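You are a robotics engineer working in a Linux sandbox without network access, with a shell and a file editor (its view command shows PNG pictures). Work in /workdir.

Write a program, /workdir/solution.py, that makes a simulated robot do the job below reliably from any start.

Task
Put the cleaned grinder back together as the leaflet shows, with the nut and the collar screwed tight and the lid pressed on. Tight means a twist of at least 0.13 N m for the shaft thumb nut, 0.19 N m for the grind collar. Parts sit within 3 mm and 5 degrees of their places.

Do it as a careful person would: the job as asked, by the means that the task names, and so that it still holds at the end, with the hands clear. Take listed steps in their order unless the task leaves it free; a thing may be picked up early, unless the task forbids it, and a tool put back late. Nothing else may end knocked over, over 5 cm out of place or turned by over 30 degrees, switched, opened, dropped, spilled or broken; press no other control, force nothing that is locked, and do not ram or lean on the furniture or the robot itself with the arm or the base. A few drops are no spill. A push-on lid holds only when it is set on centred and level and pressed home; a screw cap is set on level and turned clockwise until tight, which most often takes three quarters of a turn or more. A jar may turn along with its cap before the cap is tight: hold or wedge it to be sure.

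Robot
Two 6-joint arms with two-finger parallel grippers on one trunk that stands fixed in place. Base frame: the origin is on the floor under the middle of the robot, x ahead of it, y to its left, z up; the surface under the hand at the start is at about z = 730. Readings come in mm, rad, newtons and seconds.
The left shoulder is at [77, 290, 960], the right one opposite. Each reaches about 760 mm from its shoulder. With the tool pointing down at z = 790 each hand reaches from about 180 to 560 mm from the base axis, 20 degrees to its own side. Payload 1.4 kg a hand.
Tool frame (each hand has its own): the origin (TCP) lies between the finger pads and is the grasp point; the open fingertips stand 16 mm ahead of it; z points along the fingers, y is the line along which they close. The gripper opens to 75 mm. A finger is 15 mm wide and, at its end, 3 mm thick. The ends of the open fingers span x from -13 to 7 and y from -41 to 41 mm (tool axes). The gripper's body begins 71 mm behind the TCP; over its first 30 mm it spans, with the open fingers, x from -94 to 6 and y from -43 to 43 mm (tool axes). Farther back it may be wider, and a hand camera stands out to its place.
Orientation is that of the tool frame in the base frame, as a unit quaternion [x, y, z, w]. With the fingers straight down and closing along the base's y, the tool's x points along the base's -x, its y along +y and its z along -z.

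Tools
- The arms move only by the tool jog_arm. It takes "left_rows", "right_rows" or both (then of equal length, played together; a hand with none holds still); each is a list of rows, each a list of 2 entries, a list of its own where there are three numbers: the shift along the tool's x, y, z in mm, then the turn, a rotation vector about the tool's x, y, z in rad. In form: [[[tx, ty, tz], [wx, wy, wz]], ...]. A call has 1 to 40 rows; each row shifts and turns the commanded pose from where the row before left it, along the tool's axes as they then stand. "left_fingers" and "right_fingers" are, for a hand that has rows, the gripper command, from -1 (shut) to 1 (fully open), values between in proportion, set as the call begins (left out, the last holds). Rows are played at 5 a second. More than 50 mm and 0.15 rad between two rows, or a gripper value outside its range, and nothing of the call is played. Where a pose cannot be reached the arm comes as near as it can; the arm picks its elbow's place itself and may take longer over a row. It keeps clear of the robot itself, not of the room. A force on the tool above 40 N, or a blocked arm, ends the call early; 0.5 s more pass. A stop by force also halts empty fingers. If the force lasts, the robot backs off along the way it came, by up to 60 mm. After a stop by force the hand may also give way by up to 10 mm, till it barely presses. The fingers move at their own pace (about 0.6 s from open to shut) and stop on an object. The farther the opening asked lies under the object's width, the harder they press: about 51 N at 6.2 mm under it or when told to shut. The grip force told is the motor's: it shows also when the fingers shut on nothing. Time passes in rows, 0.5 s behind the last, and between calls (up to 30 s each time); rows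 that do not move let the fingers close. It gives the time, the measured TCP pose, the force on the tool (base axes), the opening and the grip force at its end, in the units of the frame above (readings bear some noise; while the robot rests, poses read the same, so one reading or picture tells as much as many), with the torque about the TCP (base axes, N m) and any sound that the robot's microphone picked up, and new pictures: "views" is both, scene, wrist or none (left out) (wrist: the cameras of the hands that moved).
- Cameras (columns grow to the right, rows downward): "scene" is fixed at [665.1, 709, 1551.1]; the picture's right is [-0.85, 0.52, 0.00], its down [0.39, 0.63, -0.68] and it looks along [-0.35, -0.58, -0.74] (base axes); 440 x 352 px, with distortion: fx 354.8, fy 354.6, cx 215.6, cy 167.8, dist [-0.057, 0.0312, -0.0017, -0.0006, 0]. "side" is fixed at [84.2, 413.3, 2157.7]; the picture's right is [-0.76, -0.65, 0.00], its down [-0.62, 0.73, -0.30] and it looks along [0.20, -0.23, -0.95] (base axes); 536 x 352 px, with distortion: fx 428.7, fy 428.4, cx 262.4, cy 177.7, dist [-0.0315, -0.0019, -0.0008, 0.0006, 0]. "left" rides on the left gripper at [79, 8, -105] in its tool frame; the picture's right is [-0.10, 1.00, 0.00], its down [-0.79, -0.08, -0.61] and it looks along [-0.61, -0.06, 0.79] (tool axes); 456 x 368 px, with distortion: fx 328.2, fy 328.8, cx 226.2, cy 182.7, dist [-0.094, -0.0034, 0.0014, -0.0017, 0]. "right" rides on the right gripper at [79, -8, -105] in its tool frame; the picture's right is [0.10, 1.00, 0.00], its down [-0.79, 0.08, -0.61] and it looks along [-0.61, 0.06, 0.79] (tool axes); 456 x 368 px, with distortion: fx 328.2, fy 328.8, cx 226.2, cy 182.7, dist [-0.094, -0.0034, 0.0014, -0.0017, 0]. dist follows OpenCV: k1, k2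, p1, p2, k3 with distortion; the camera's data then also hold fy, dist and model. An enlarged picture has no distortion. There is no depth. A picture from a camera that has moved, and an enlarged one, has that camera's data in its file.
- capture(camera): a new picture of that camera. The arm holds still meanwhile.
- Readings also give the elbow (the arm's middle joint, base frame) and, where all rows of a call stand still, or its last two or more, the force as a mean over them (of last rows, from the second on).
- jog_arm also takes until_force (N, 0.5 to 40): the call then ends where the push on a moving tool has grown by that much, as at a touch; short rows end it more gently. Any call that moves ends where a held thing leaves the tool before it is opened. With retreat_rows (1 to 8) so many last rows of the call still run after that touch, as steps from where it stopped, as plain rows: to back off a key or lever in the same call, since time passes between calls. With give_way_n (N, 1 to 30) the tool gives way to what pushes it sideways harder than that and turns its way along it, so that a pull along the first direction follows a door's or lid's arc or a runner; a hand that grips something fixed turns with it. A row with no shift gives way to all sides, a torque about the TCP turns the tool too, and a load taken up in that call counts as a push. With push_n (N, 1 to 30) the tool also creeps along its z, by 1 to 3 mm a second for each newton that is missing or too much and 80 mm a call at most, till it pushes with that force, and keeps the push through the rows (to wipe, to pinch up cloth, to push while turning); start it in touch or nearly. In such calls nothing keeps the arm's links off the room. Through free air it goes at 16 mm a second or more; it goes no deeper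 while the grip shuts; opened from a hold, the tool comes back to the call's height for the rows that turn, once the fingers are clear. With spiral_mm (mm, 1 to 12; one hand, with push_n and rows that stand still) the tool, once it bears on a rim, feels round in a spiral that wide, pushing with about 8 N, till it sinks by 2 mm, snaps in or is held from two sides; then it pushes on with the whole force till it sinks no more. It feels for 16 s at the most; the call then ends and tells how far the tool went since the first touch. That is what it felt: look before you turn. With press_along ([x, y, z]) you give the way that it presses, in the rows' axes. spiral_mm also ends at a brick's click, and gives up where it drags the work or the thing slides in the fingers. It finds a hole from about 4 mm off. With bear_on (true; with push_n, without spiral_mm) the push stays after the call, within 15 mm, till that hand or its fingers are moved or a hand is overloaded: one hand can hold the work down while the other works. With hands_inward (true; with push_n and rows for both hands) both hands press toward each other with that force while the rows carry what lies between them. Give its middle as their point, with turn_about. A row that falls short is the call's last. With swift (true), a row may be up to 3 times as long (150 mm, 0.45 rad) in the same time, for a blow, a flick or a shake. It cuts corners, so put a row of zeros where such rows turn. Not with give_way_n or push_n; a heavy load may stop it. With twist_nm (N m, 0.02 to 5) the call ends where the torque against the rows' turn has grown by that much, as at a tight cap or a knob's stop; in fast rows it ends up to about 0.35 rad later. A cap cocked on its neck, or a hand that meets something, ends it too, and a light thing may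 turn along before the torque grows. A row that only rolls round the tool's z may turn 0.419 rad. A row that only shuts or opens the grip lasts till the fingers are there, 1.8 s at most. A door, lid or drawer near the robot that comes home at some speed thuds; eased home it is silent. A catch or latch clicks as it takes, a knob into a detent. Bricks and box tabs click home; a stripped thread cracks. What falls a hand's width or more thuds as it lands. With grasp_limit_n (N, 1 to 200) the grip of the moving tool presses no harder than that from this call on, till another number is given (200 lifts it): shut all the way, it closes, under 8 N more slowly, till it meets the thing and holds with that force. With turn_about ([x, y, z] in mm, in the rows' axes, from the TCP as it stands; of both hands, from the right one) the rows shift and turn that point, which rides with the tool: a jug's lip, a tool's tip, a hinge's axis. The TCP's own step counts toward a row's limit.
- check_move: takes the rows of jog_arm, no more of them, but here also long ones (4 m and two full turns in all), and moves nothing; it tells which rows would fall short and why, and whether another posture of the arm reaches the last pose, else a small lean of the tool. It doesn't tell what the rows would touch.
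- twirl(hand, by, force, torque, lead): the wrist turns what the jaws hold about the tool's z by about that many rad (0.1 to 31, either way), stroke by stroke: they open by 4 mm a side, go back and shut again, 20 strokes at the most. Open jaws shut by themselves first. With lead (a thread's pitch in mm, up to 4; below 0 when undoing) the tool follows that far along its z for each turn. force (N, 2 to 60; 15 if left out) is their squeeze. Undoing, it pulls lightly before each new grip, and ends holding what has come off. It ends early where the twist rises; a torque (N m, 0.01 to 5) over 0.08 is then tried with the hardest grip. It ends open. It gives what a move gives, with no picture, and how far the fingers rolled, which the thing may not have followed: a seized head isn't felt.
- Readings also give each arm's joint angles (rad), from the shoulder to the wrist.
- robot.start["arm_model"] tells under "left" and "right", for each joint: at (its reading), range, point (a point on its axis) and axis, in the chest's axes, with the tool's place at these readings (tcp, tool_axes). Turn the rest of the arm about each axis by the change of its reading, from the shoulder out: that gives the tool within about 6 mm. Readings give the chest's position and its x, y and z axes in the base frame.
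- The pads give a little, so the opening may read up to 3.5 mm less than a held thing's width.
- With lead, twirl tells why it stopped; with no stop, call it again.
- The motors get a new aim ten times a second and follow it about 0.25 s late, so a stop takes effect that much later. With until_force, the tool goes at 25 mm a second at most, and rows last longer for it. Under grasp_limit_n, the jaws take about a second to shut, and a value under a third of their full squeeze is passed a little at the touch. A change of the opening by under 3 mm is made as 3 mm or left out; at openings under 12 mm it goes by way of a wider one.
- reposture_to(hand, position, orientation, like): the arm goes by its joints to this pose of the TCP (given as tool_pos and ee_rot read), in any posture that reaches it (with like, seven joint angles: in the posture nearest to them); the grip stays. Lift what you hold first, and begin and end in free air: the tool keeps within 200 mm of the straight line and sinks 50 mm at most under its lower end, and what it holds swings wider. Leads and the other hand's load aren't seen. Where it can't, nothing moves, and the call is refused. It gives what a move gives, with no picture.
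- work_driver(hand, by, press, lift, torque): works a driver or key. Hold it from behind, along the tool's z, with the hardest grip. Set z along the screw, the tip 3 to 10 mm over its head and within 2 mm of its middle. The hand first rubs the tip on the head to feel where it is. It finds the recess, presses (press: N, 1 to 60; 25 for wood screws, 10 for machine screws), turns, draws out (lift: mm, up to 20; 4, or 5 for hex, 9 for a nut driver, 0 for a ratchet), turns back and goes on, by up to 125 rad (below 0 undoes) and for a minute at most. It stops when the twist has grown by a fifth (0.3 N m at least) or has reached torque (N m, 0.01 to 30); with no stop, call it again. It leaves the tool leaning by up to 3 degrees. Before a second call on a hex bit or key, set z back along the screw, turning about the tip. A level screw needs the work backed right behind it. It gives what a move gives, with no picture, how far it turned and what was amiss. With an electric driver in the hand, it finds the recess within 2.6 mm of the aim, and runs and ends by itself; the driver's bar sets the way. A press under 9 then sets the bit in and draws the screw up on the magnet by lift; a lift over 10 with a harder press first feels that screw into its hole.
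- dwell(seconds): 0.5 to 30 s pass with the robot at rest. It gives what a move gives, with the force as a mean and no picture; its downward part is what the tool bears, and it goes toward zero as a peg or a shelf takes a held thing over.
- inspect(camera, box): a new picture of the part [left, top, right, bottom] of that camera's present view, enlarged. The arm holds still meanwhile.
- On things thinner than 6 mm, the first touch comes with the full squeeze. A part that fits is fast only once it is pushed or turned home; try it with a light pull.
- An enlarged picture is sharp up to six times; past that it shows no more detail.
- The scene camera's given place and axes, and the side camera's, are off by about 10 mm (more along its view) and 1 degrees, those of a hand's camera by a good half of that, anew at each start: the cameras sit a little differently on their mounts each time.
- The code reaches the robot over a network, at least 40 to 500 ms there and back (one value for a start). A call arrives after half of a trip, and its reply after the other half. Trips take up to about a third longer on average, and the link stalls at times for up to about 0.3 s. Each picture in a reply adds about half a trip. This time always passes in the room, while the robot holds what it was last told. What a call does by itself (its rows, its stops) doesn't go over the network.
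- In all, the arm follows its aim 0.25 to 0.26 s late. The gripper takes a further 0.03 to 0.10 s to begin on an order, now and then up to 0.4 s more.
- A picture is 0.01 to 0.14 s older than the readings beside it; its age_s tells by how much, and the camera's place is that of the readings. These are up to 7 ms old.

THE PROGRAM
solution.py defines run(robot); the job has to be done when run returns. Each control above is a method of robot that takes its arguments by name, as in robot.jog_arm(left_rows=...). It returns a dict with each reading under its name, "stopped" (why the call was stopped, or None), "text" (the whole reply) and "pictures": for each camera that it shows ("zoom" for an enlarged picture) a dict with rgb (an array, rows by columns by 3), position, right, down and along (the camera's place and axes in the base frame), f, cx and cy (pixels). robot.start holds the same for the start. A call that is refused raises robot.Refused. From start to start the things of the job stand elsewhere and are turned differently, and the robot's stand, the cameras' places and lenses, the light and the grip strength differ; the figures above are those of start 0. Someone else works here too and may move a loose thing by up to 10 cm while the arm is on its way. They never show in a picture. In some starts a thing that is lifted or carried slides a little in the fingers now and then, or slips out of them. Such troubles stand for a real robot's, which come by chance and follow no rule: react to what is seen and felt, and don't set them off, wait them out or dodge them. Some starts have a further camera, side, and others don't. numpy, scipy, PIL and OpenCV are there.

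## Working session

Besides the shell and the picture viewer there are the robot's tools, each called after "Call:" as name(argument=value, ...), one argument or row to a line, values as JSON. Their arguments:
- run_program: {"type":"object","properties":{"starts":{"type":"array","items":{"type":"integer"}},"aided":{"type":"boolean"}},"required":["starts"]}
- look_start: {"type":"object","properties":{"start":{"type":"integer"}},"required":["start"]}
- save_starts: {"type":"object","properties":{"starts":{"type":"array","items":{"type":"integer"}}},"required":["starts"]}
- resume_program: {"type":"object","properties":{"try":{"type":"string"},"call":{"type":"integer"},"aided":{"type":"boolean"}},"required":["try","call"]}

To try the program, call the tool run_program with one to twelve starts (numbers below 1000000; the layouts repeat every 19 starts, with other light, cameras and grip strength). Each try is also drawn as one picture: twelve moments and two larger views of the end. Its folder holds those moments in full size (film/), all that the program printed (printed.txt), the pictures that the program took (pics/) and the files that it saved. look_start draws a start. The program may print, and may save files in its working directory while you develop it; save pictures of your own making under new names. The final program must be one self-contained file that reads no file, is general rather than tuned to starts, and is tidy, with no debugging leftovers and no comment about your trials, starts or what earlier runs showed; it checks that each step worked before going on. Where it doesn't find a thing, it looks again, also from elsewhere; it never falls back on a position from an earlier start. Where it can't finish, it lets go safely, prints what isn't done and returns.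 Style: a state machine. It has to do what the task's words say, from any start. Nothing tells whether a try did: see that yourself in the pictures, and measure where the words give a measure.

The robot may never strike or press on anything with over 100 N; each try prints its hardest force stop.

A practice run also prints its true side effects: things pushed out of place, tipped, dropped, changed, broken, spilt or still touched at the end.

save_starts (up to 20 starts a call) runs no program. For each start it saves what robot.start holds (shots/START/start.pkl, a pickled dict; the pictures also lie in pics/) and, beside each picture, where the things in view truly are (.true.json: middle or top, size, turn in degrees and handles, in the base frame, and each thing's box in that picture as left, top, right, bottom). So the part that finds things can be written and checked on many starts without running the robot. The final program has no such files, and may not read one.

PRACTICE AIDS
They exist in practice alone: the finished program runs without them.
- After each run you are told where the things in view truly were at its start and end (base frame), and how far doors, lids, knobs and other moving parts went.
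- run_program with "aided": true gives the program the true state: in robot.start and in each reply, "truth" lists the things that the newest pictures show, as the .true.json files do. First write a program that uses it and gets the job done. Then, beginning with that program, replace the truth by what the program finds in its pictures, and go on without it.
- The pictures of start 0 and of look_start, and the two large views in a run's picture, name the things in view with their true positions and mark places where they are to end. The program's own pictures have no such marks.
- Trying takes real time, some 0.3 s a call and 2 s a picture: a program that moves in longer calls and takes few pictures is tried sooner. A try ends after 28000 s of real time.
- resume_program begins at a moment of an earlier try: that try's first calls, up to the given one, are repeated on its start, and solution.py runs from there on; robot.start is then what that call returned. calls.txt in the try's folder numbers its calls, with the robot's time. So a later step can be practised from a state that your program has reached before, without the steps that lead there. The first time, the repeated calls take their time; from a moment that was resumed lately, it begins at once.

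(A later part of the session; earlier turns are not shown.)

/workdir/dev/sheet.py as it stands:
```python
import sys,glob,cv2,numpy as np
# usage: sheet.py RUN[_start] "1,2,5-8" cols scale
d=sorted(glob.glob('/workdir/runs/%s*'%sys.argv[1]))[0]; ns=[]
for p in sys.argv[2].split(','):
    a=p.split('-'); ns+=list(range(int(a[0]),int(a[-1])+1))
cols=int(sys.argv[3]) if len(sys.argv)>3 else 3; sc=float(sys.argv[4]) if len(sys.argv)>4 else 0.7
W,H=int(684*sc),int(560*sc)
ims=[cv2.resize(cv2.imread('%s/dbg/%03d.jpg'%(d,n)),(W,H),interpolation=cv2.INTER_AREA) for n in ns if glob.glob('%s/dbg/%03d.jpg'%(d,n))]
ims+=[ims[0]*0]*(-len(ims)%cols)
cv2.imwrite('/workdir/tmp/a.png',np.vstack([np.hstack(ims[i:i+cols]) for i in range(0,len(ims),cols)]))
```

```bash
cd /workdir && cat src/k_find.py
```

```text
# ---------------------------------------------------------------- finding things

CELL = 5.0
CELLS = np.mgrid[120:900:CELL, -750:750:CELL, :1][..., 0].transpose(1, 2, 0)

# Colours are lightness, red over green and green over blue, each against the board's wood: a middle and a leeway.
SHADES = np.array([(1 / 3, 1 / 3, 1 / 3), (1, -1, 0), (0, 1, -1)], np.float32)
GREY = np.array([-12, -19, -28], np.float32)
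STEEL, BRASS = ((-20, -11, -19), (130, 12, 19)), ((-30, 9, 64), (90, 15, 28))
PAPER, BLUE, BLACK = ((50, -14, -20), (35, 9, 12)), ((-85, -39, -59), (70, 13, 15)), ((-170, -13, -25), (70, 12, 14))
COLOURS = {"body": BLUE, "carrier": ((-90, 78, -4), (80, 24, 25)), "hopper": BLUE, "guard": ((-45, 44, 58), (75, 16, 32)),
           "collar": STEEL, "bellows": BLACK, "cup": STEEL, "lid": ((-78, 28, 12), (45, 13, 17)), "ring": STEEL,
           "chute": BLACK, "sweeper": BRASS, "cone": STEEL, "nut": BRASS, "spacer": ((50, -15, -26), (50, 10, 13)),
           "spring": STEEL}

# Where the left hand looks from at first, the right one in mirror: x, y, z, yaw, and pitch in degrees.
LOOKOUTS = [(370, 420, 965, 1.0, 0), (310, 290, 980, 0, -5), (380, 330, 965, -1.2, 0),
            (350, 160, 965, 1.0, 0), (290, 110, 980, -0.2, -5), (330, 130, 965, -1.3, 0)]


def votes_from(views, maps, z):
    """For each cell of the table's plan, the mean of what the views' maps tell about it at a height."""
    points = CELLS + np.multiply.outer(z, UP)
    total, count = np.zeros((2, *CELLS.shape[:2]))
    for view, values in zip(views, maps):
        shown = view.look_up(view.open, points) * np.minimum(view.scale(points) / 1.5, 1) ** 2
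        total, count = total + shown * view.look_up(values, points), count + shown
    return total / (count + 0.2), count


def footprint(votes, outline, yaw=0.0, seam=4):
    """For each cell, the mean of the votes under an outline that is put there, less that of a seam round it."""
    half = math.ceil(np.linalg.norm(outline, axis=1).max() / CELL) + seam + 1
    corners = np.array(outline) @ rotation((0, 0, yaw))[:2, :2].T / CELL + half
    inner = cv2.fillPoly(np.zeros((2 * half + 1,) * 2, np.float32), [np.round(corners[:, ::-1]).astype(np.int32)], 1)
    outer = cv2.dilate(inner, np.ones((2 * seam + 1,) * 2)) - inner
    return cv2.filter2D(votes, -1, inner / inner.sum() - 0.5 * outer / outer.sum(), borderType=cv2.BORDER_CONSTANT)


def best_place(votes, outline, yaws, z):
    """The pose, at a height, in which an outline gathers the most votes; and how many."""
    rates = [footprint(votes, outline, yaw) for yaw in yaws]
    k = int(np.argmax([values.max() for values in rates]))
    return shift(*CELLS.reshape(-1, 3)[rates[k].argmax()] + z * UP) @ spin(z=yaws[k]), rates[k].max()


def likeness(shade, colour):
    return np.clip(2 * (1.4 - np.linalg.norm((shade - np.float32(colour[0])) / np.float32(colour[1]), axis=-1)), 0, 1)


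@dataclass
class Find:
    """What came of trying a shape at a place."""

    merit: float
    place: np.ndarray
    shown: float = 0.0
    frame: np.ndarray = None
    spread: tuple = None
    views: list = None


class Finder(Fastener):
    """Finding the board, the leaflet, the body and the parts in pictures of the table.

    `tried` keeps the finds of the present search, `absent` the kinds and places that came to nothing.
    """

    def __init__(self, robot):
        super().__init__(robot)
        self.parts, self.missing, self.views, self.tried, self.absent = [], [], [], {}, []
        self.part = self.body = self.board = self.hope = None

    def overlook(self, arm, view):
        """Note in a view which pixels are not hidden by the robot itself."""
        view.arm, view.play = arm, arm.play
        view.hands = [(hand_shape(round(arm.gap)), arm.frame, 2.0), STAND]
        ground = view.ground(view.pixels(8), TABLE)
        shown = ~hidden_by(view.hands, ground.reshape(-1, 3), view.eye).reshape(ground.shape[:2]) & (view.scale(ground) > 0.7)
        view.open = cv2.resize(cv2.erode(shown.astype(np.float32), np.ones((2, 2))), tuple(view.size // 2))
        view.shade = 100 * np.log(cv2.resize(view.rgb, tuple(view.size // 2), interpolation=cv2.INTER_AREA)
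                                  + np.float32(8)) @ SHADES.T
        return view

    @contextlib.contextmanager
    def back_at(self, view):
        """For a while, think of the arm that took a picture as standing where it stood then."""
        arm, told = view.arm, view.arm.told
        arm.note(view.told @ inverse(arm.camera.anchor))
        arm.play = view.play
        view.frame = arm.camera.frame
        yield
        arm.note(told)

    def off_board(self, points):
        """How far points lie outside the board's outline; below zero over it."""
        return (np.abs(apply(inverse(self.board.frame), points)[..., :2]) - self.board.shape.high[:2]).max(axis=-1)

    def support(self, points):
        return np.where(self.off_board(points) < 0, BOARD, TABLE)

    def on_table(self, points):
        """Whether points lie on the board or on the table round it."""
        return (self.off_board(points) < 220) & (apply(inverse(self.board.frame), points)[..., 0] > -215)

    def vacant(self):
        """Which cells of the table's plan lie neither under a known thing nor under the robot's stand."""
        cells = (self.on_table(CELLS) & (SHAPES["trunk"].distance(CELLS.reshape(-1, 3) + BOARD * UP, 9) > 3).reshape(CELLS.shape[:2]))
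        cells = cells.astype(np.uint8)
        for thing in self.things:
            if thing.kind not in ("board", "dock") and thing.holder not in self.arms:
                corners = (apply(thing.frame, thing.shape.points) - CELLS[0, 0])[:, 1::-1] / CELL
                cv2.fillPoly(cells, [cv2.convexHull(np.round(corners).astype(np.int32))], 0)
        return cells

    def find_board(self, views):
        """Find the board, and from its outline where each hand's camera truly was."""
        warmths = [np.log(view.rgb[..., 0] + np.float32(30)) - np.log(view.rgb[..., 2] + np.float32(30)) for view in views]
        wood = [warmth > np.percentile(warmth, 25) + 0.3 for warmth in (cv2.GaussianBlur(w, (0, 0), 0.7) for w in warmths)]
        frame, share = best_place(votes_from(views, wood, BOARD)[0], BOARD_OUTLINE, np.arange(-90, 90, 2) * DEG, BOARD)
        if share < 0.3:
            raise Setback("the board is not to be seen")
        self.board = self.add("board", frame, (12, 12, 0.1, 0.001, 0.001, 0.03))
        shown = [len(view.edges(self.board.shape, self.board.frame, view.hands)[0]) for view in views]
        order, prior, rounds = np.argsort(shown)[::-1], (self.belief.mean, self.belief.cov), []
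        wood = [ndimage.label(ndimage.binary_opening(mask, iterations=3))[0].astype(np.int16) for mask in wood]
        while len(rounds) < 2 or len(rounds) < 5 and max(rounds)[0] < 0.72:
            self.belief.mean, self.belief.cov = map(np.copy, prior)
            fits = [self.register(views[i], wood[i]) for i in order]
            rounds.append((sum(fit.score * fit.count for fit in fits if fit) / sum(shown), len(rounds),
                           self.belief.mean, self.belief.cov))
            order = np.r_[order[2:8], order[:2], order[8:]]
        self.belief.mean, self.belief.cov = max(rounds)[2:]
        self.things.append(Thing(self.belief, "dock", shift(*DOCK), (1, 1, 0.1, 0.001, 0.001, 0.01), self.board))

    def register(self, view, patches):
        """Fit the board's outline in a view, led by the numbered patches of wood colour that lie on it."""
        with self.back_at(view):
            inner = view.project(apply(self.board.frame, np.mgrid[-120:121:20, -380:381:20, :1].reshape(3, -1).T))
            inner = inner[view.holds(inner)].astype(int)
            mask = ndimage.binary_fill_holes(np.isin(patches, np.setdiff1d(patches[inner[:, 1], inner[:, 0]], 0)))
            sketch = view.cut()
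            sketch.tone = cv2.GaussianBlur(np.dstack([mask] * 3) * np.float32(100), (0, 0), 1)
            return self.fit(view.cut(), view.arm.camera, self.board, covers=view.hands, sketch=sketch)

    def study(self, view):
        """Refer a view's colours to the board's wood, and note how much each pixel stands out from the bare top."""
        with self.back_at(view):
            ground = view.ground(view.pixels(2), BOARD)
        beside = self.off_board(ground)
        near = (view.open > 0.9) & self.on_table(ground)
        view.odd = np.zeros_like(view.open)
        if near.sum() < 2000:
            view.open = view.odd
            return
        view.shade = view.shade - np.median((view.shade - (beside > 0)[..., None] * GREY)[near], axis=0)
        apart = []
        for plain, side in ((0 * GREY, -beside), (GREY, beside)):
            bare = (near & (side > 0) & (likeness(view.shade, (plain, (35, 8, 10))) > 0.5)).astype(np.float32)
            weights = cv2.blur(bare, (41, 41))[..., None]
            usual = (cv2.blur(view.shade * bare[..., None], (41, 41)) + 0.02 * plain) / (weights + 0.02)
            apart.append(np.linalg.norm((view.shade - usual) / np.float32((26, 7, 9)), axis=-1) + 99 * (side < -6))
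        view.odd = np.clip(np.minimum(*apart) - 1, 0, 1).astype(np.float32)
        for thing in self.things:
            self.blot(view, thing)

    def blot(self, view, thing):
        """What a known thing covers tells nothing about other things."""
        points = apply(thing.frame, thing.shape.points)
        points = points[(points - view.eye) @ view.frame[:3, 2] > 30]
        if thing is not self.board and len(points) > 2:
            outline = cv2.convexHull(np.round(view.project(points) / 2).astype(np.int32))
            cv2.fillPoly(view.open, [outline], 0)
            cv2.polylines(view.open, [outline], True, 0, 12 if thing.kind == "leaflet" else 3)

    def find_leaflet(self, views):
        """Find the leaflet by the front edge of its paper behind the board."""
        votes = votes_from(views, [likeness(view.shade, PAPER) for view in views], TABLE + 8)[0]
        paper = np.maximum.accumulate(votes * (apply(inverse(self.board.frame), CELLS)[..., 0] > self.board.shape.high[0] - 30))
        front = np.maximum(paper - np.roll(paper, 4, axis=0), 0)
        frame, share = best_place(front, rounded(10, 10, 210, 1), np.arange(-40, 41, 2) * DEG, TABLE)
        if share > 0.15:
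            leaflet = self.add("leaflet", frame, (8, 8, 0.1, 0.001, 0.001, 0.03))
            for view in views:
                self.blot(view, leaflet)
        return share

    def holders(self, kind):
        """The poses in which the board's holders bear a part."""
        held = {"spacer": [shift(*POST)], "chute": [shift(*DOCK) @ spin(z=yaw) @ shift(36, 0, 2) for yaw in (0, math.pi)]}
        return [self.board.frame @ local for local in held.get(kind, ())]

    def rests(self, kind, place, ups, yaws=None):
        """The poses, each with its spreads, in which a thing may lie at a place."""
        shape, beside = SHAPES[kind], self.off_board(place)
        radius, middle = norm((shape.high - shape.low)[:2]) / 2.8, (shape.low + shape.high) / 2 * (kind != "body")
        outward = [self.off_board(place + step) - beside for step in np.eye(3)]
        slants = [(0, level) for level, fits in ((BOARD, beside < 15), (TABLE, beside > radius - 15)) if fits]
        if -0.7 * radius - 8 < beside < radius + 8 or kind == "body" and beside > -130:
            slants += [(min(share * (BOARD - TABLE) / radius, 0.6), TABLE) for share in (0.5, 0.8)]
        rests = []
        for up, (tilt, level) in itertools.product(ups, slants):
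            period = TURN if norm(up[:2]) and not shape.period else shape.period
            loose = 0.08 if tilt or kind == "chute" or norm(up[:2]) else 0.03 if len(slants) > 1 else 0.005
            for yaw in np.arange(0, period + 0.01, 0.22) if yaws is None else yaws:
                frame = (shift(*place) @ spin(*tilt * np.cross(UP, outward)) @ spin(z=yaw) @ pose(swing(up, UP))
                         @ shift(*-middle))
                rests.append((lowered(shape, frame, level), (4, 4, 0.3 + 20 * loose, loose, loose, 0.15)))
        return rests + [(frame, (2, 2, 1, 0.02, 0.02, 0.05)) for frame in self.holders(kind)
                        if norm(frame[:2, 3] - place[:2]) < 35]

    def unsteadiness(self, kind, frame):
        """By how many millimetres a thing in this pose would hover, sink in or topple."""
        shape = SHAPES[kind]
        if kind == "body" or any(norm(frame[:3, 3] - held[:3, 3]) < 5 for held in self.holders(kind)):
            return 0.0
        points = apply(frame, sole(shape))
        beside = self.off_board(points)
        least, most = (points[:, 2] - np.where(beside < leeway, BOARD, TABLE) for leeway in (3, -3))
        borne = points[least < max(least.min(), 0) + 2.5, :2].astype(np.float32)
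        inside = cv2.pointPolygonTest(cv2.convexHull(borne), apply(frame, shape.points.mean(axis=0))[:2].tolist(), True)
        return max(least.min(), -most.min(), -inside, 1.5) - 1.5

    def best_views(self, kind, place, views):
        """The views that show a place best, by their numbers, and the worth of each."""
        size = norm(SHAPES[kind].high - SHAPES[kind].low) / 2
        around = place + 0.5 * size * np.vstack([np.eye(3), -np.eye(3), np.zeros(3)])
        worths = np.array([view.look_up(view.open, around).mean() ** 3 * view.scale(place) for view in views])
        return [i for i in np.argsort(worths)[:-4:-1] if worths[i] > 0.25 * worths.max()], worths

    def examine(self, kind, place, views, likes, rests):
        """Try a thing's shape at a place in the views that show it best."""
        shape = SHAPES[kind]
        size, (chosen, worths) = norm(shape.high - shape.low) / 2, self.best_views(kind, place, views)
        cuts = {i: views[i].cut(place, 1.3 * size + 20) for i in chosen}
        covers = {i: views[i].hands + self.covers(hands=())[:-1] for i in chosen}
        tints = {i: cv2.dilate(likes[i] * views[i].open, np.ones((5, 5))) for i in chosen}

        def judge(i, start, frame, spread):
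            stiffness = np.linalg.inv(variance(spread, level_axes(shape, frame)))
            fit = refine(cuts[i], shape, start, stiffness, frame, covers[i])
            tint = views[i].look_up(tints[i], apply(fit.frame, fit.points)).sum() / max(fit.count, 1)
            whole = len(cuts[i].edges(shape, fit.frame, (), -1000)[0])
            merit = (fit.score - 1 / math.sqrt(fit.count + 4)) * (0.3 + 0.7 * tint) * min(1, fit.count / (0.55 * whole + 1))
            return merit * (1 - min(0.04 * self.unsteadiness(kind, fit.frame), 0.3)), fit.frame, spread

        best, firsts = Find(0.0, place, views=[views[i] for i in chosen]), []
        if not chosen:
            return best
        for frame in search(cuts[chosen[0]], shape, [rest[0] for rest in rests], 7 + 0.25 * size, covers[chosen[0]],
                            5 + len(rests) // 25, True):
            rest = min(rests, key=lambda rest: abs(rest[0][2, 3] - frame[2, 3]) + norm(rest[0][:3, :3] - frame[:3, :3]))
            firsts.append(judge(chosen[0], frame, frame, rest[1]))
        for merit, frame, spread in sorted(firsts, key=lambda first: -first[0])[:3 + len(rests) // 60]:
            merits = [judge(i, (search(cuts[i], shape, [frame], 4, covers[i], 1) or [frame])[0], frame, spread)[0]
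                      for i in chosen[1:]]
            merit = np.average([merit] + merits, weights=worths[chosen])
            if merit > best.merit:
                best = Find(merit, place, worths[chosen].sum(), frame, spread, best.views)
        return best

    def locate_body(self, views):
        """The likeliest find of the body, which is sought by its base."""
        likes = [view.odd * likeness(view.shade, BLUE) for view in views]
        votes = votes_from(views, likes, BOARD + 20)[0] * votes_from(views, [view.odd for view in views], BOARD + 20)[0]
        base = best_place(np.sqrt(votes), np.subtract(BASE_OUTLINE, (BASE_MIDDLE, 0)), np.arange(0, math.pi, 0.05), BOARD)[0]
        finds = []
        for frame in (base @ spin(z=turn) @ shift(-BASE_MIDDLE, 0, 50) for turn in (0, math.pi)):
            rests = self.rests("body", frame[:3, 3], [UP], heading(frame[:3, 0]) + np.arange(-2, 3) * 0.1)
            finds.append(self.examine("body", frame[:3, 3], views, [view.odd for view in views], rests))
        return max(finds, key=lambda find: find.merit)

    def locate(self, kind, views, fallen=False):
        """The likeliest find of one kind of thing in the views."""
        if kind == "body":
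            return self.locate_body(views)
        shape, best = SHAPES[kind], Find(0.0, None)
        radius, height = {"cup": (26, 52), "chute": (14, 15), "guard": (21, 10)}.get(
            kind, (min((shape.high - shape.low)[:2]) / 2, shape.high[2] / 2))
        ups = [UP, *CHUTE_UPS] if kind == "chute" else ups_of(kind) if fallen else [UP]
        likes = [view.odd * likeness(view.shade, COLOURS[kind]) for view in views]
        cells = CELLS + np.multiply.outer(self.support(CELLS) + height, UP)
        rates = footprint(votes_from(views, likes, cells[..., 2])[0], rounded(0, *[radius - 2] * 3), 0, 2) * self.vacant()
        least, tried, fresh = max(0.06, 0.25 * rates.max()), self.tried.setdefault((kind, fallen), []), 0
        while fresh < 5 and rates.max() > least and not (best.merit > 0.48 and radius > 12):
            place = cells.reshape(-1, 3)[rates.argmax()]
            rates[np.linalg.norm(cells - place, axis=-1) < radius + 8] = 0
            chosen = [views[i] for i in self.best_views(kind, place, views)[0]]
            find = next((find for find in tried if norm(find.place - place) < 8 and set(find.views) == set(chosen)), None)
            if not find:
                find, fresh = self.examine(kind, place, views, likes, self.rests(kind, place, ups)), fresh + 1
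                find.merit *= 0.85 ** sum(kind == other and norm(place - spot) < 15 for other, spot in self.absent)
                if kind == "spring" and find.merit and find.frame[2, 2] < 0.7:
                    find.merit -= 0.04
                tried.append(find)
            best = max(find, best, key=lambda find: find.merit)
        return best

    def adopt(self, thing, find, views):
        """Take a find for a thing."""
        thing.put(find.frame, find.spread, None, level_axes(thing.shape, find.frame))
        self.things.append(thing)
        for view in find.views:
            with self.back_at(view):
                self.fit(view.cut(thing.middle, norm(thing.shape.high - thing.shape.low)), view.arm.camera, thing,
                         covers=view.hands + self.covers(thing, ())[:-1])
        for view in views:
            self.blot(view, thing)

    def view_from(self, arm, frame):
        self.travel(arm, frame, 0)
        return self.overlook(arm, self.panorama(arm))

    def peer(self, place, views):
        """One more view of a place, from a side that these views do not have; None if no hand gets there."""
        around = place + 22 * np.vstack([np.eye(3)[:2], -np.eye(3)[:2], UP])
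        sides = [view.eye - place for view in views if view.look_up(view.open, around).mean() > 0.5]

        def merit(eye):
            fresh = min((angle_between(eye - place, side) for side in sides), default=1)
            return self.showing(around, eye) * min(1, 0.3 + 1.5 * fresh)

        for arm in sorted((arm for arm in self.arms if not arm.load), key=lambda arm: norm(place - arm.chain.base)):
            frame = self.viewpoint(arm, place, (290, 350, 230), merit)
            if frame is not None:
                try:
                    view = self.view_from(arm, frame)
                except Setback:
                    continue
                self.fit(view.cut(), arm.camera, self.board)
                self.study(view)
                return view
        return None

    def gather(self):
        """Find the missing things.  Doubtful finds get a closer look, and then the places that were seen least.

        `hope` tells for each cell of the table's plan how likely they are there.
        """
        missing, views, hope = self.missing, self.views, self.hope
        cells, closely = CELLS + (BOARD + 8) * UP, []
        for _ in range(14):
            doubtful = []
            for thing in list(missing):
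                find = self.locate(thing.kind, views, bool(self.part) or len(views) > 19)
                looks = sum(norm(find.place - place) < 40 for place in closely) if find.merit else 0
                if find.merit > 0.47 - 0.06 * min(looks, 2) and find.shown > 2.2 - looks:
                    missing.remove(thing)
                    self.adopt(thing, find, views)
                elif find.merit > 0.25 and looks < 2:
                    doubtful.append(find)
            self.unknown = max((thing.shape.high[2] + 10 for thing in missing), default=0)
            if not missing:
                self.views, self.tried = [], {}
                return
            unseen = hope * self.vacant() * np.exp(-2 * votes_from(views, [view.odd for view in views], BOARD + 8)[1])
            place = cells.reshape(-1, 3)[cv2.GaussianBlur(unseen, (0, 0), 7).argmax()]
            if doubtful and (len(closely) % 2 or max(find.merit for find in doubtful) > 0.33):
                place = max(doubtful, key=lambda find: find.merit).place
            hope = hope * np.clip(np.linalg.norm(cells - place, axis=-1) / 120, 0.15, 1)
            closely.append(place)
            views += filter(None, [self.peer(place, views)])
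        self.views, self.tried, self.hope = views[-10:], {}, np.sqrt(self.hope)
        raise Setback("not found: " + ", ".join(thing.kind for thing in missing))

    def survey(self):
        """Look over the whole table with both hands, and find the board and the leaflet."""
        views, self.unknown = [], SHAPES["body"].high[2]
        for arm in self.arms:
            self.park(self.other(arm))
            side = np.sign(arm.chain.base[1])
            for x, y, z, yaw, pitch in LOOKOUTS:
                with contextlib.suppress(Setback):
                    views.append(self.view_from(arm, hand_down((x, side * y, z), side * yaw, pitch * DEG)))
        self.find_board(views)
        for view in views:
            self.study(view)
        self.find_leaflet(views)
        self.parts = [Thing(self.belief, kind, np.eye(4), [1] * 6) for kind in [*COLOURS, "spring", "spring"]]
        self.body = self.parts.pop(0)
        self.missing, self.views = [self.body, *self.parts], views
        self.hope = np.clip((130 - self.off_board(CELLS)) / 80, 0, 1)

    def lose(self, thing):
        """A thing has been moved or has fallen; it is to be sought round the place where it was."""
        self.hope = np.exp(-0.5 * (np.linalg.norm(CELLS[..., :2] - thing.middle[:2], axis=-1) / 90) ** 2) + 0.01
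        if thing in self.things:
            self.things.remove(thing)
            self.missing.append(thing)
            self.absent.append((thing.kind, thing.middle))
```

```bash
cd /workdir && python dev/sheet.py 049_start28 "167-172" 3 0.75; ls runs/049_start28 | head -40
```

```text
calls.txt
cp_00.pkl
cp_01.pkl
cp_02.pkl
cp_03.pkl
cp_04.pkl
cp_05.pkl
cp_06.pkl
cp_07.pkl
cp_08.pkl
cp_09.pkl
cp_10.pkl
cp_11.pkl
cp_12.pkl
cp_13.pkl
cp_14.pkl
dbg
dbg.txt
film
film.png
log.pkl
pan
pics
printed.txt
sb_01.pkl
sb_02.pkl
sb_03.pkl
sb_04.pkl
sb_05.pkl
sb_06.pkl
sb_07.pkl
sb_08.pkl
sb_09.pkl
sb_10.pkl
sb_11.pkl
sb_12.pkl
sb_13.pkl
solution.py
```

View /workdir/tmp/a.png

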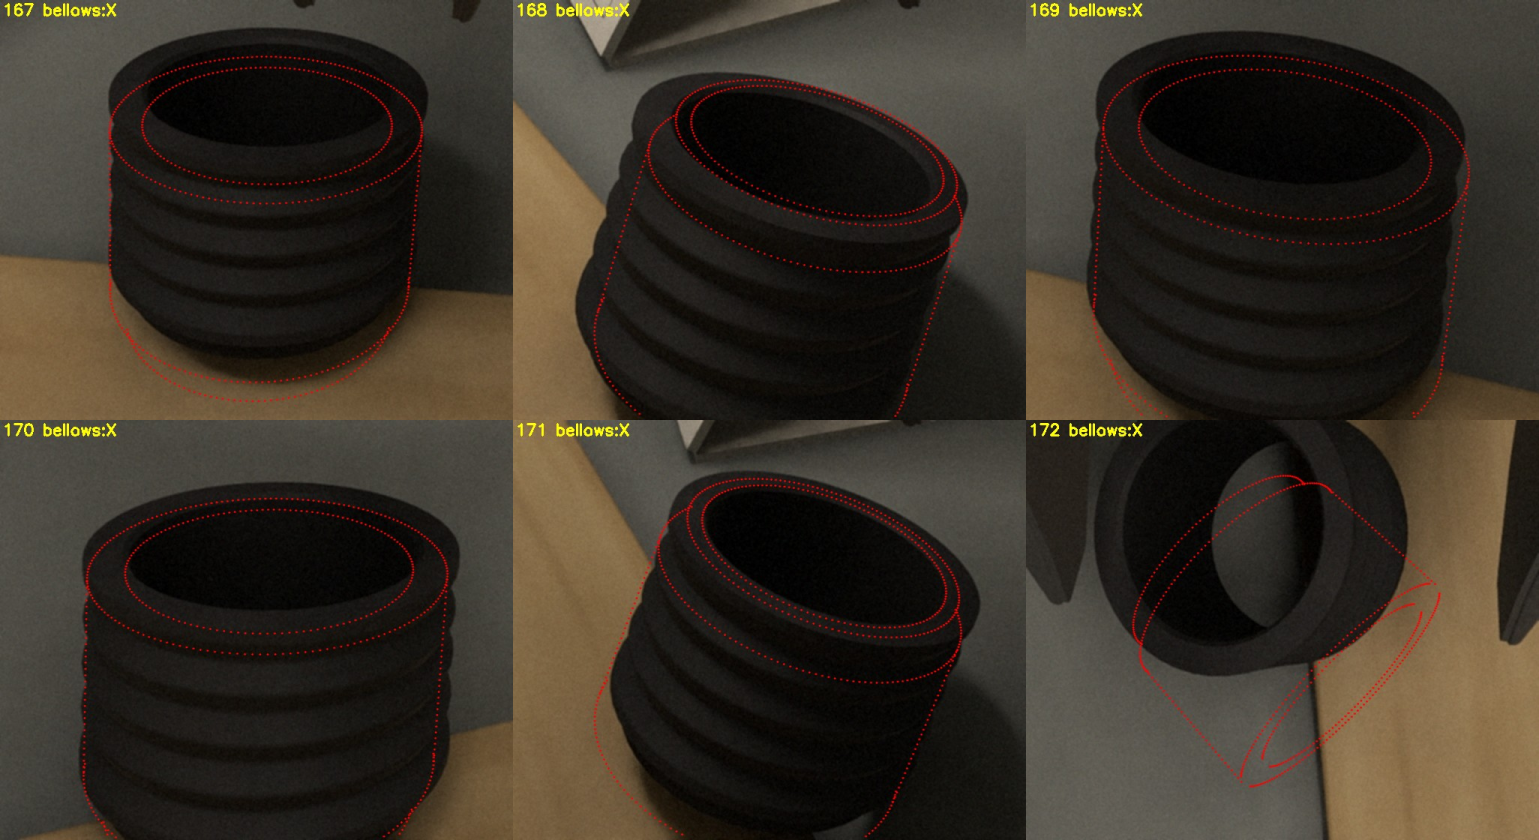

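```bash
cd /workdir && cat src/d_vision.py && sed -n '/def fit/,/def viewpoint/p' src/h_bench.py; sed -n '/^SHAPES/,$p' src/c_models.py
```

```text
# ---------------------------------------------------------------- pictures and model fitting

def sample(image, uv):
    """Bilinear samples of an image at points whose last axis is (column, row)."""
    flat = np.ascontiguousarray(uv, np.float32).reshape(-1, 2)
    padded = np.vstack([flat, np.zeros((-len(flat) % 256 + 256, 2), np.float32)]).reshape(-1, 256, 2)
    values = cv2.remap(image, padded, None, cv2.INTER_LINEAR, borderMode=cv2.BORDER_REPLICATE)
    return values.reshape(-1, *image.shape[2:])[:len(flat)].reshape(*uv.shape[:-1], *image.shape[2:])


def camera_frame(picture):
    axes = np.array([picture["right"], picture["down"], picture["along"]]).T
    return pose(Rotation.from_matrix(axes).as_matrix(), picture["position"])


def hidden_by(covers, points, eye):
    """Which points are hidden from a place by things given as (shape, pose, margin)."""
    hidden = np.zeros(len(points), bool)
    if not len(points):
        return hidden
    start = points.mean(axis=0)
    ray, width = eye - start, np.linalg.norm(points - start, axis=1).max()
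    for shape, frame, margin in covers:
        middle = apply(frame, (shape.low + shape.high) / 2) - start
        if norm(middle - ray * min(max(middle @ ray / (ray @ ray), 0), 1)) < width + norm(shape.high - shape.low) / 2:
            back = inverse(frame)
            hidden[~hidden] = shape.hides(apply(back, points[~hidden]), apply(back, eye), margin)
    return hidden


class View:
    """An undistorted picture with its camera's pose: x to the right, y down, z along the view."""

    BINS = 8

    def __init__(self, picture, frame=None):
        self.rgb, self.f = picture["rgb"], picture["f"]
        self.middle = np.array([picture["cx"], picture["cy"]])
        if picture.get("dist") is not None:
            lens, plain = (np.array([(self.f, 0, self.middle[0]), (0, fy, self.middle[1]), (0, 0, 1)])
                           for fy in (picture.get("fy", self.f), self.f))
            self.rgb = cv2.undistort(self.rgb, lens, np.array(picture["dist"], float), None, plain)
        self.told = camera_frame(picture)
        self.frame = self.told if frame is None else frame
        self.size = np.array(self.rgb.shape[1::-1])
        self.responses = {}

    def tone(self):
        return cv2.GaussianBlur(np.log(self.rgb.astype(np.float32) + 30) * 100, (0, 0), 0.7)

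    def cut(self, point=None, radius=0.0):
        """A fresh view of this picture, or of its part within some millimetres of a point."""
        low, high = np.zeros(2, int), self.size
        if point is not None:
            uv, reach = self.project(point), radius * self.scale(point) + 12
            low, high = np.clip(uv - reach, 0, self.size - 16).astype(int), np.clip(uv + reach, 16, self.size).astype(int)
        part = copy.copy(self)
        vars(part).pop("tone", None)
        part.rgb, part.responses = self.rgb[low[1]:high[1], low[0]:high[0]], {}
        part.middle, part.size = self.middle - low, high - low
        return part

    def look_up(self, values, points):
        """What a map of the picture, at any size, holds for points; nothing outside the picture."""
        uv = self.project(points)
        return self.holds(uv) * sample(values.astype(np.float32), (uv + 0.5) * values.shape[1] / self.size[0] - 0.5)

    def pixels(self, step):
        """The middles of the picture's blocks of so many pixels."""
        return np.stack(np.meshgrid(*((np.arange(size // step) + 0.5) * step - 0.5 for size in self.size)), -1)

    @property
    def eye(self):
        return self.frame[:3, 3]

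    def project(self, points):
        local = apply(inverse(self.frame), points)
        return self.middle + self.f * local[..., :2] / np.maximum(local[..., 2:], 1e-3)

    def ray(self, uv):
        flat = (np.asarray(uv, float) - self.middle) / self.f
        return unit(np.concatenate([flat, np.ones_like(flat[..., :1])], -1) @ self.frame[:3, :3].T)

    def ground(self, uv, z):
        ray = self.ray(uv)
        return self.eye + ray * ((z - self.eye[2]) / np.minimum(ray[..., 2:], -0.01))

    def holds(self, uv, border=2):
        return ((uv >= border) & (uv <= self.size - 1 - border)).all(axis=-1)

    def scale(self, points):
        """Pixels to the millimetre at points."""
        return self.f / np.maximum((points - self.eye) @ self.frame[:3, 2], 1.0)

    def normals(self, points, tangents):
        uv = self.project(points)
        along = self.project(points + 0.05 * tangents) - uv
        return uv, unit(along)[:, ::-1] * (1, -1), np.linalg.norm(along, axis=1) / 0.05

    def edges(self, shape, frame, covers=(), border=2, most=1500):
        """The shape's edges that show, in its own frame."""
        eye = apply(inverse(frame), self.eye)
        points, tangents = shape.edges_from(eye)
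        placed = apply(frame, points)
        uv, _, stretch = self.normals(placed, tangents @ frame[:3, :3].T)
        keep = self.holds(uv, border) & (stretch > 0.3 * self.scale(placed))
        keep &= np.cumsum(keep) % (1 + keep.sum() // most) == 0
        keep[keep] = ~shape.hides(points[keep], eye)
        keep[keep] = ~hidden_by(covers, placed[keep], self.eye)
        return points[keep], tangents[keep]

    def response(self, shrink):
        """For each direction, how much edge there is at or next to each pixel of the shrunk picture."""
        if shrink not in self.responses:
            tone = cv2.GaussianBlur(self.tone, (0, 0), 0.3 + 0.25 * shrink)
            dx, dy = (cv2.Sobel(tone, cv2.CV_32F, *order, scale=1 / 8) for order in ((1, 0), (0, 1)))
            xx, yy, xy = (dx * dx).mean(axis=2), (dy * dy).mean(axis=2), (dx * dy).mean(axis=2)
            strength = np.sqrt(xx + yy)
            angle = 0.5 * np.arctan2(2 * xy, xx - yy)
            grid, across = self.pixels(1), np.stack([np.cos(angle), np.sin(angle)], -1)
            crest = (strength >= sample(strength, grid + across)) & (strength >= sample(strength, grid - across))
            strength = crest * strength ** 2 / (strength ** 2 + 2.5 ** 2)
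            maps = []
            for k in range(self.BINS):
                layer = strength * np.maximum(np.cos(2 * angle - 2 * math.pi * k / self.BINS), 0) ** 3
                layer = cv2.dilate(layer.astype(np.float32), np.ones((shrink | 1, shrink | 1)))[::shrink, ::shrink]
                layer = np.maximum(layer, 0.7 * cv2.dilate(layer, np.ones((3, 3))))
                maps.append(layer - 0.6 * cv2.blur(layer, (13, 13)))
            self.responses[shrink] = np.array(maps)
        return self.responses[shrink]

    def slide(self, points, tangents, reach, shrink=2):
        """Score of edges for each shift in the picture of up to `reach` pixels, and the shifts."""
        maps = self.response(shrink)
        r = max(1, round(reach / shrink))
        uv, normal, _ = self.normals(points, tangents)
        bins = np.round(np.arctan2(normal[:, 1], normal[:, 0]) / math.pi * self.BINS).astype(int) % self.BINS
        total = np.zeros((2 * r + 1, 2 * r + 1), np.float32)
        for (u, v), k in zip(np.round(uv / shrink).astype(int).tolist(), bins.tolist()):
            left, top = max(u - r, 0), max(v - r, 0)
            patch = maps[k, top:max(v + r + 1, 0), left:max(u + r + 1, 0)]
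            total[top - v + r:top - v + r + patch.shape[0], left - u + r:left - u + r + patch.shape[1]] += patch
        return total / max(len(uv), 12), np.arange(-r, r + 1) * shrink

    def crests(self, uv, normal, reach):
        """Offsets along the normals at which the colour changes most, and how clear each is."""
        steps = np.arange(-reach - 1.5, reach + 2)
        tangent = normal[:, ::-1] * (1, -1)
        grid = (uv[:, None, None] + steps[:, None, None] * normal[:, None, None]
                + np.array([-1.5, 0, 1.5])[:, None] * tangent[:, None, None])
        profile = sample(self.tone, grid).mean(axis=2)
        slope = np.sqrt((np.diff(profile, axis=1) ** 2).mean(axis=2))
        before, here, after = slope[:, :-2], slope[:, 1:-1], slope[:, 2:]
        crest = (here > before) & (here >= after)
        offsets = steps[1:-2] + 0.5 + 0.5 * (before - after) / np.minimum(before - 2 * here + after, -1e-6) * crest
        return offsets, crest * here ** 2 / (here ** 2 + 3.0 ** 2)


def match(view, points, tangents, width):
    """For each edge point: its normal in the picture, the offset to the likeliest crest, and its weight."""
    uv, normal, _ = view.normals(points, tangents)
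    offsets, clear = view.crests(uv, normal, math.ceil(2.5 * width))
    weights = clear * np.exp(-0.5 * (offsets / width) ** 2)
    best = weights.argmax(axis=1)
    rows = np.arange(len(uv))
    return normal, offsets[rows, best], weights[rows, best] * view.holds(uv)


class Fit:
    """A shape's pose as fitted to a picture; `info` is what the picture alone tells about it."""

    def __init__(self, frame, score, points, info):
        self.frame, self.score, self.points, self.count, self.info = frame, score, points, len(points), info


def refine(view, shape, frame, spread, prior=None, covers=(), widths=(4, 2.5, 1.6, 1.1)):
    """Fit a shape's pose to the edges in a picture.

    The pose is drawn toward `prior`, with the given spreads of its six freedoms (or their information matrix).
    """
    prior = frame if prior is None else prior
    spread = np.asarray(spread, float)
    stiffness = np.diag(spread ** -2.0) if spread.ndim == 1 else spread
    info = np.zeros((6, 6))
    for stage, width in enumerate(widths):
        if stage in (0, len(widths) - 2):
            points, tangents = view.edges(shape, frame, covers)
            if len(points) < 8:
                return Fit(frame, 0.0, points, info)
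        for _ in range(3):
            placed = apply(frame, points)
            normal, offset, weight = match(view, placed, tangents @ frame[:3, :3].T, width)
            local = apply(inverse(view.frame), placed)
            pull = np.c_[normal, -(normal * local[:, :2]).sum(axis=1) / local[:, 2]] * (view.f / local[:, 2:])
            pull = pull @ view.frame[:3, :3].T @ frame[:3, :3]
            jacobian = np.c_[pull, np.cross(points, pull)]
            weight = weight * min(1, 60 / len(points)) / max(0.6 * width, 0.8) ** 2
            info = jacobian.T @ (jacobian * weight[:, None])
            off = inverse(prior) @ frame
            step = np.linalg.solve(info + stiffness,
                                   jacobian.T @ (weight * offset) - stiffness @ np.r_[off[:3, 3], rotvec(off)])
            frame = frame @ twist(step)
    score = match(view, apply(frame, points), tangents @ frame[:3, :3].T, widths[-1])[2].mean()
    return Fit(frame, float(score), points, info)


def search(view, shape, guesses, reach, covers=(), keep=3, level=False):
    """The likeliest poses among guesses that may each be off by `reach` mm across the view.

    With `level` they are moved in their own height, else at their distance from the camera.
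    """
    found = []
    for frame in guesses:
        points, tangents = view.edges(shape, frame, covers, -reach * view.scale(frame[:3, 3]), 350)
        if len(points) < 8:
            continue
        points, tangents = apply(frame, points), tangents @ frame[:3, :3].T
        middle = points.mean(axis=0)
        scale = view.scale(middle)
        total, shifts = view.slide(points, tangents, reach * scale, int(np.clip(round(0.7 * scale), 1, 3)))
        rows, columns = np.nonzero(total == cv2.dilate(total, np.ones((7, 7))))
        for i in np.argsort(-total[rows, columns])[:keep]:
            uv = view.project(middle) + (shifts[columns[i]], shifts[rows[i]])
            ray = view.ray(uv)
            if level:
                place = view.ground(uv, middle[2])
            else:
                place = view.eye + ray * view.f / scale / (ray @ view.frame[:3, 2])
            found.append((float(total[rows[i], columns[i]]), shift(*(place - middle)) @ frame))
    return [frame for _, frame in sorted(found, key=lambda item: -item[0])[:keep]]


def variants(shape, cov, centre):
    """Small turns about a point that cover the doubt about a shape's rotation."""
    step = np.clip(4 / norm((shape.high - shape.low)[:2]), 0.06, 0.14)
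    span = min(2.2 * math.sqrt(cov[5, 5]), shape.period / 2)
    turns = [np.outer(np.arange(-(span // step), span // step + 1) * step, UP)]
    values, axes = np.linalg.eigh(cov[3:5, 3:5])
    for value, axis in zip(values, axes.T):
        count = 2.2 * math.sqrt(max(value, 0)) // 0.18
        turns.append(np.outer(np.arange(-count, count + 1) * 0.18, np.r_[axis, 0]))
    return [shift(*centre) @ spin(*(a + b)) @ spin(*yaw) @ shift(*-centre) for yaw, a, b in itertools.product(*turns)]
    def fit(self, view, camera, thing, shape=None, covers=None, sketch=None):
        """Find a thing near where it is expected and take that in; a sketch of its outline may lead the way.

        Returns the fit; False if it is not found, None if it does not show from there.
        A spring's outline is trusted less, as each coil looks like the next, and so is the size of what is squashed.
        """
        view.frame, coiled = camera.frame, thing.kind == "spring"
        covers = self.covers(thing) if covers is None else covers
        shape, frame = shape or self.looks(thing), thing.frame
        points = view.edges(shape, frame, covers)[0]
        if len(points) < 12:
            return None
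        centre, size = points.mean(axis=0), 2 * norm(points.std(axis=0))
        ray = centre - apply(inverse(frame), view.eye)
        noise = variance([0.1] * 3 + [0.001 + 0.25 / size] * 3, centre)
        scaling = 0.003 if thing.kind in ("body", "fingers") else 0.03 if isinstance(shape, Squashed) else 0.004 + 0.2 / size
        noise[:3, :3] += np.outer(ray, ray) * scaling ** 2
        frame, cov = thing.apparent(ray), self.belief.doubt(thing, camera, ray) + noise
        there = adjoint(shift(*-centre))[:3]
        there, along = there @ cov @ there.T, unit(ray)
        across = np.eye(3) - np.outer(along, along)
        reach, depth = 3 * math.sqrt(np.linalg.eigvalsh(across @ there @ across)[-1]), math.sqrt(along @ there @ along)
        depths = (0, -1.3 * depth, 1.3 * depth) if depth * size * view.scale(frame[:3, 3]) ** 2 > 4 * view.f else (0,)
        guesses = [frame @ shift(*(along * d)) @ turn for d in depths
                   for turn in variants(shape, cov, centre * (0, 0, 1) if shape.period < TURN else centre)]
        starts, stiffness = [frame], np.linalg.inv(cov)
        if sketch:
            starts += [refine(sketch, shape, frame, stiffness, frame, covers, (first, 14, 8, 4, 2.5)).frame for first in (20, 45)]
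        elif reach * view.scale(apply(frame, centre)) > 4 or len(guesses) > 1:
            guesses = [guesses[i] for i in RANDOM.permutation(len(guesses))[:150]]
            starts += search(view, shape, guesses, reach, covers, keep=3 + len(guesses) // 15)
        fits = [refine(view, shape, start, stiffness, frame, covers) for start in starts]
        misses = [untwist(inverse(frame) @ fit.frame) for fit in fits]
        merits = [fit.score - (0.012 if coiled else 0.004) * miss @ stiffness @ miss for fit, miss in zip(fits, misses)]
        best = fits[int(np.argmax(merits))]
        if max(merits) < max(0.38 if coiled else 0.45, 0.16 + 2 / math.sqrt(best.count + 1)):
            return False
        self.belief.observe(thing, camera, ray, inverse(view.frame) @ best.frame, best.info, noise * (9 if coiled else 1))
        return best

    def calibrate(self, arm, picture):
        """Learn where the camera sits from the fingers that it sees."""
        return self.fit(View(picture), arm.camera, arm.fingers, hand_shape(round(arm.gap, 1)), ())

    def sight(self, arm, things, points=None, spare=6.0):
        """Look at things, and tell for each whether it was found."""
        if points is None:
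            points = np.vstack([apply(thing.frame, thing.shape.points) for thing in things])
        spread = max(math.sqrt(np.diag(self.belief.doubt(thing, arm.camera))[:3].max()) for thing in things)
        view = self.snap(arm, points, spare + 2.5 * spread)
        return [self.fit(view, arm.camera, thing) for thing in things]

    def showing(self, points, eye, but=None, hands=()):
        """The share of these points that no thing and none of these hands hides from a place."""
        return 1 - hidden_by(self.covers(but, hands), points, eye).mean()

    def in_sight(self, arm, thing):
        """Whether enough of a thing should show to a hand's camera."""
        points = apply(thing.frame, probes(thing.shape)[::3, :3])
        local = apply(inverse(arm.camera.frame), points)
        inside = (np.abs(local[:, :2]) < local[:, 2:] * (0.66, 0.53)).all(axis=1)
        return inside.mean() > 0.5 and inside.mean() * self.showing(points[inside], arm.camera.frame[:3, 3], thing, self.arms) > 0.35

    def viewpoint(self, arm, point, distances, merit, pitches=(15, 0, 30, 42, -15), apart=24):
SHAPES = {
    "trunk": trunk_shape(),
    "unseen": unseen_shape(),
    "board": board_shape(),
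    "dock": dock_shape(),
    "leaflet": leaflet_shape(),
    "body": body_shape(),
    "cup": turned([(0, 0), (26.5, 0), (26.5, 58), (24.3, 58), (24.3, 3.4), (0, 3.4)], (1,)),
    "chute": chute_shape(),
    "sweeper": sweeper_shape(),
    "cone": cone_shape(),
    "spacer": turned([(4.55, 0.2), (8.3, 0.2), (8.3, 3.8), (4.55, 3.8)], (1,)),
    "nut": turned([(4.25, 0), (9, 0), (8.85, 11.85), (4.25, 11.85)], (1,)),
    "spring": turned([(3.05, 0), (4.5, 0), (4.5, 14), (3.05, 14)], (1,)),
    "carrier": carrier_shape(),
    "ring": turned([(17, 0), (23.5, 0), (23.5, 22), (20.3, 22)], (1,), (1, 2, 3)),
    "collar": turned([(40.5, 0), (44, 0), (44, 23.2), (44, 25.3), (43.05, 26.4), (28.3, 26.4), (28.3, 45), (23.5, 45),
                      (22.6, 43.9), (22.6, 26.2), (18.9, 26.2), (18.9, 23.1), (40.5, 23.1)], (1, 5),
                     (0, 1, 2, 3, 4, 5, 6, 7, 8, 10, 11)),
    "guard": guard_shape(),
    "hopper": turned([(18.7, 0), (22, 0), (22, 7), (28.5, 7), (28.5, 36), (25.8, 36), (25.8, 22), (18.7, 11.7)],
                     (3,), (0, 1, 3, 4, 5, 7)),
    "bellows": turned([(22.5, 0), (25, 0), (25, 6), (27.8, 6), (28, 38), (22.5, 38)], (3,), (0, 1, 3, 4, 5)),
    "lid": turned([(0, 0), (21.5, 0), (21.5, 5), (28.5, 5), (28.5, 15), (26.5, 18), (0, 18)], (3,), (1, 3, 4, 5)),
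}
# The stand as something that hides things: shape, pose and margin.
STAND = (SHAPES["trunk"], shift(6, 0, 7), 3.0)
```

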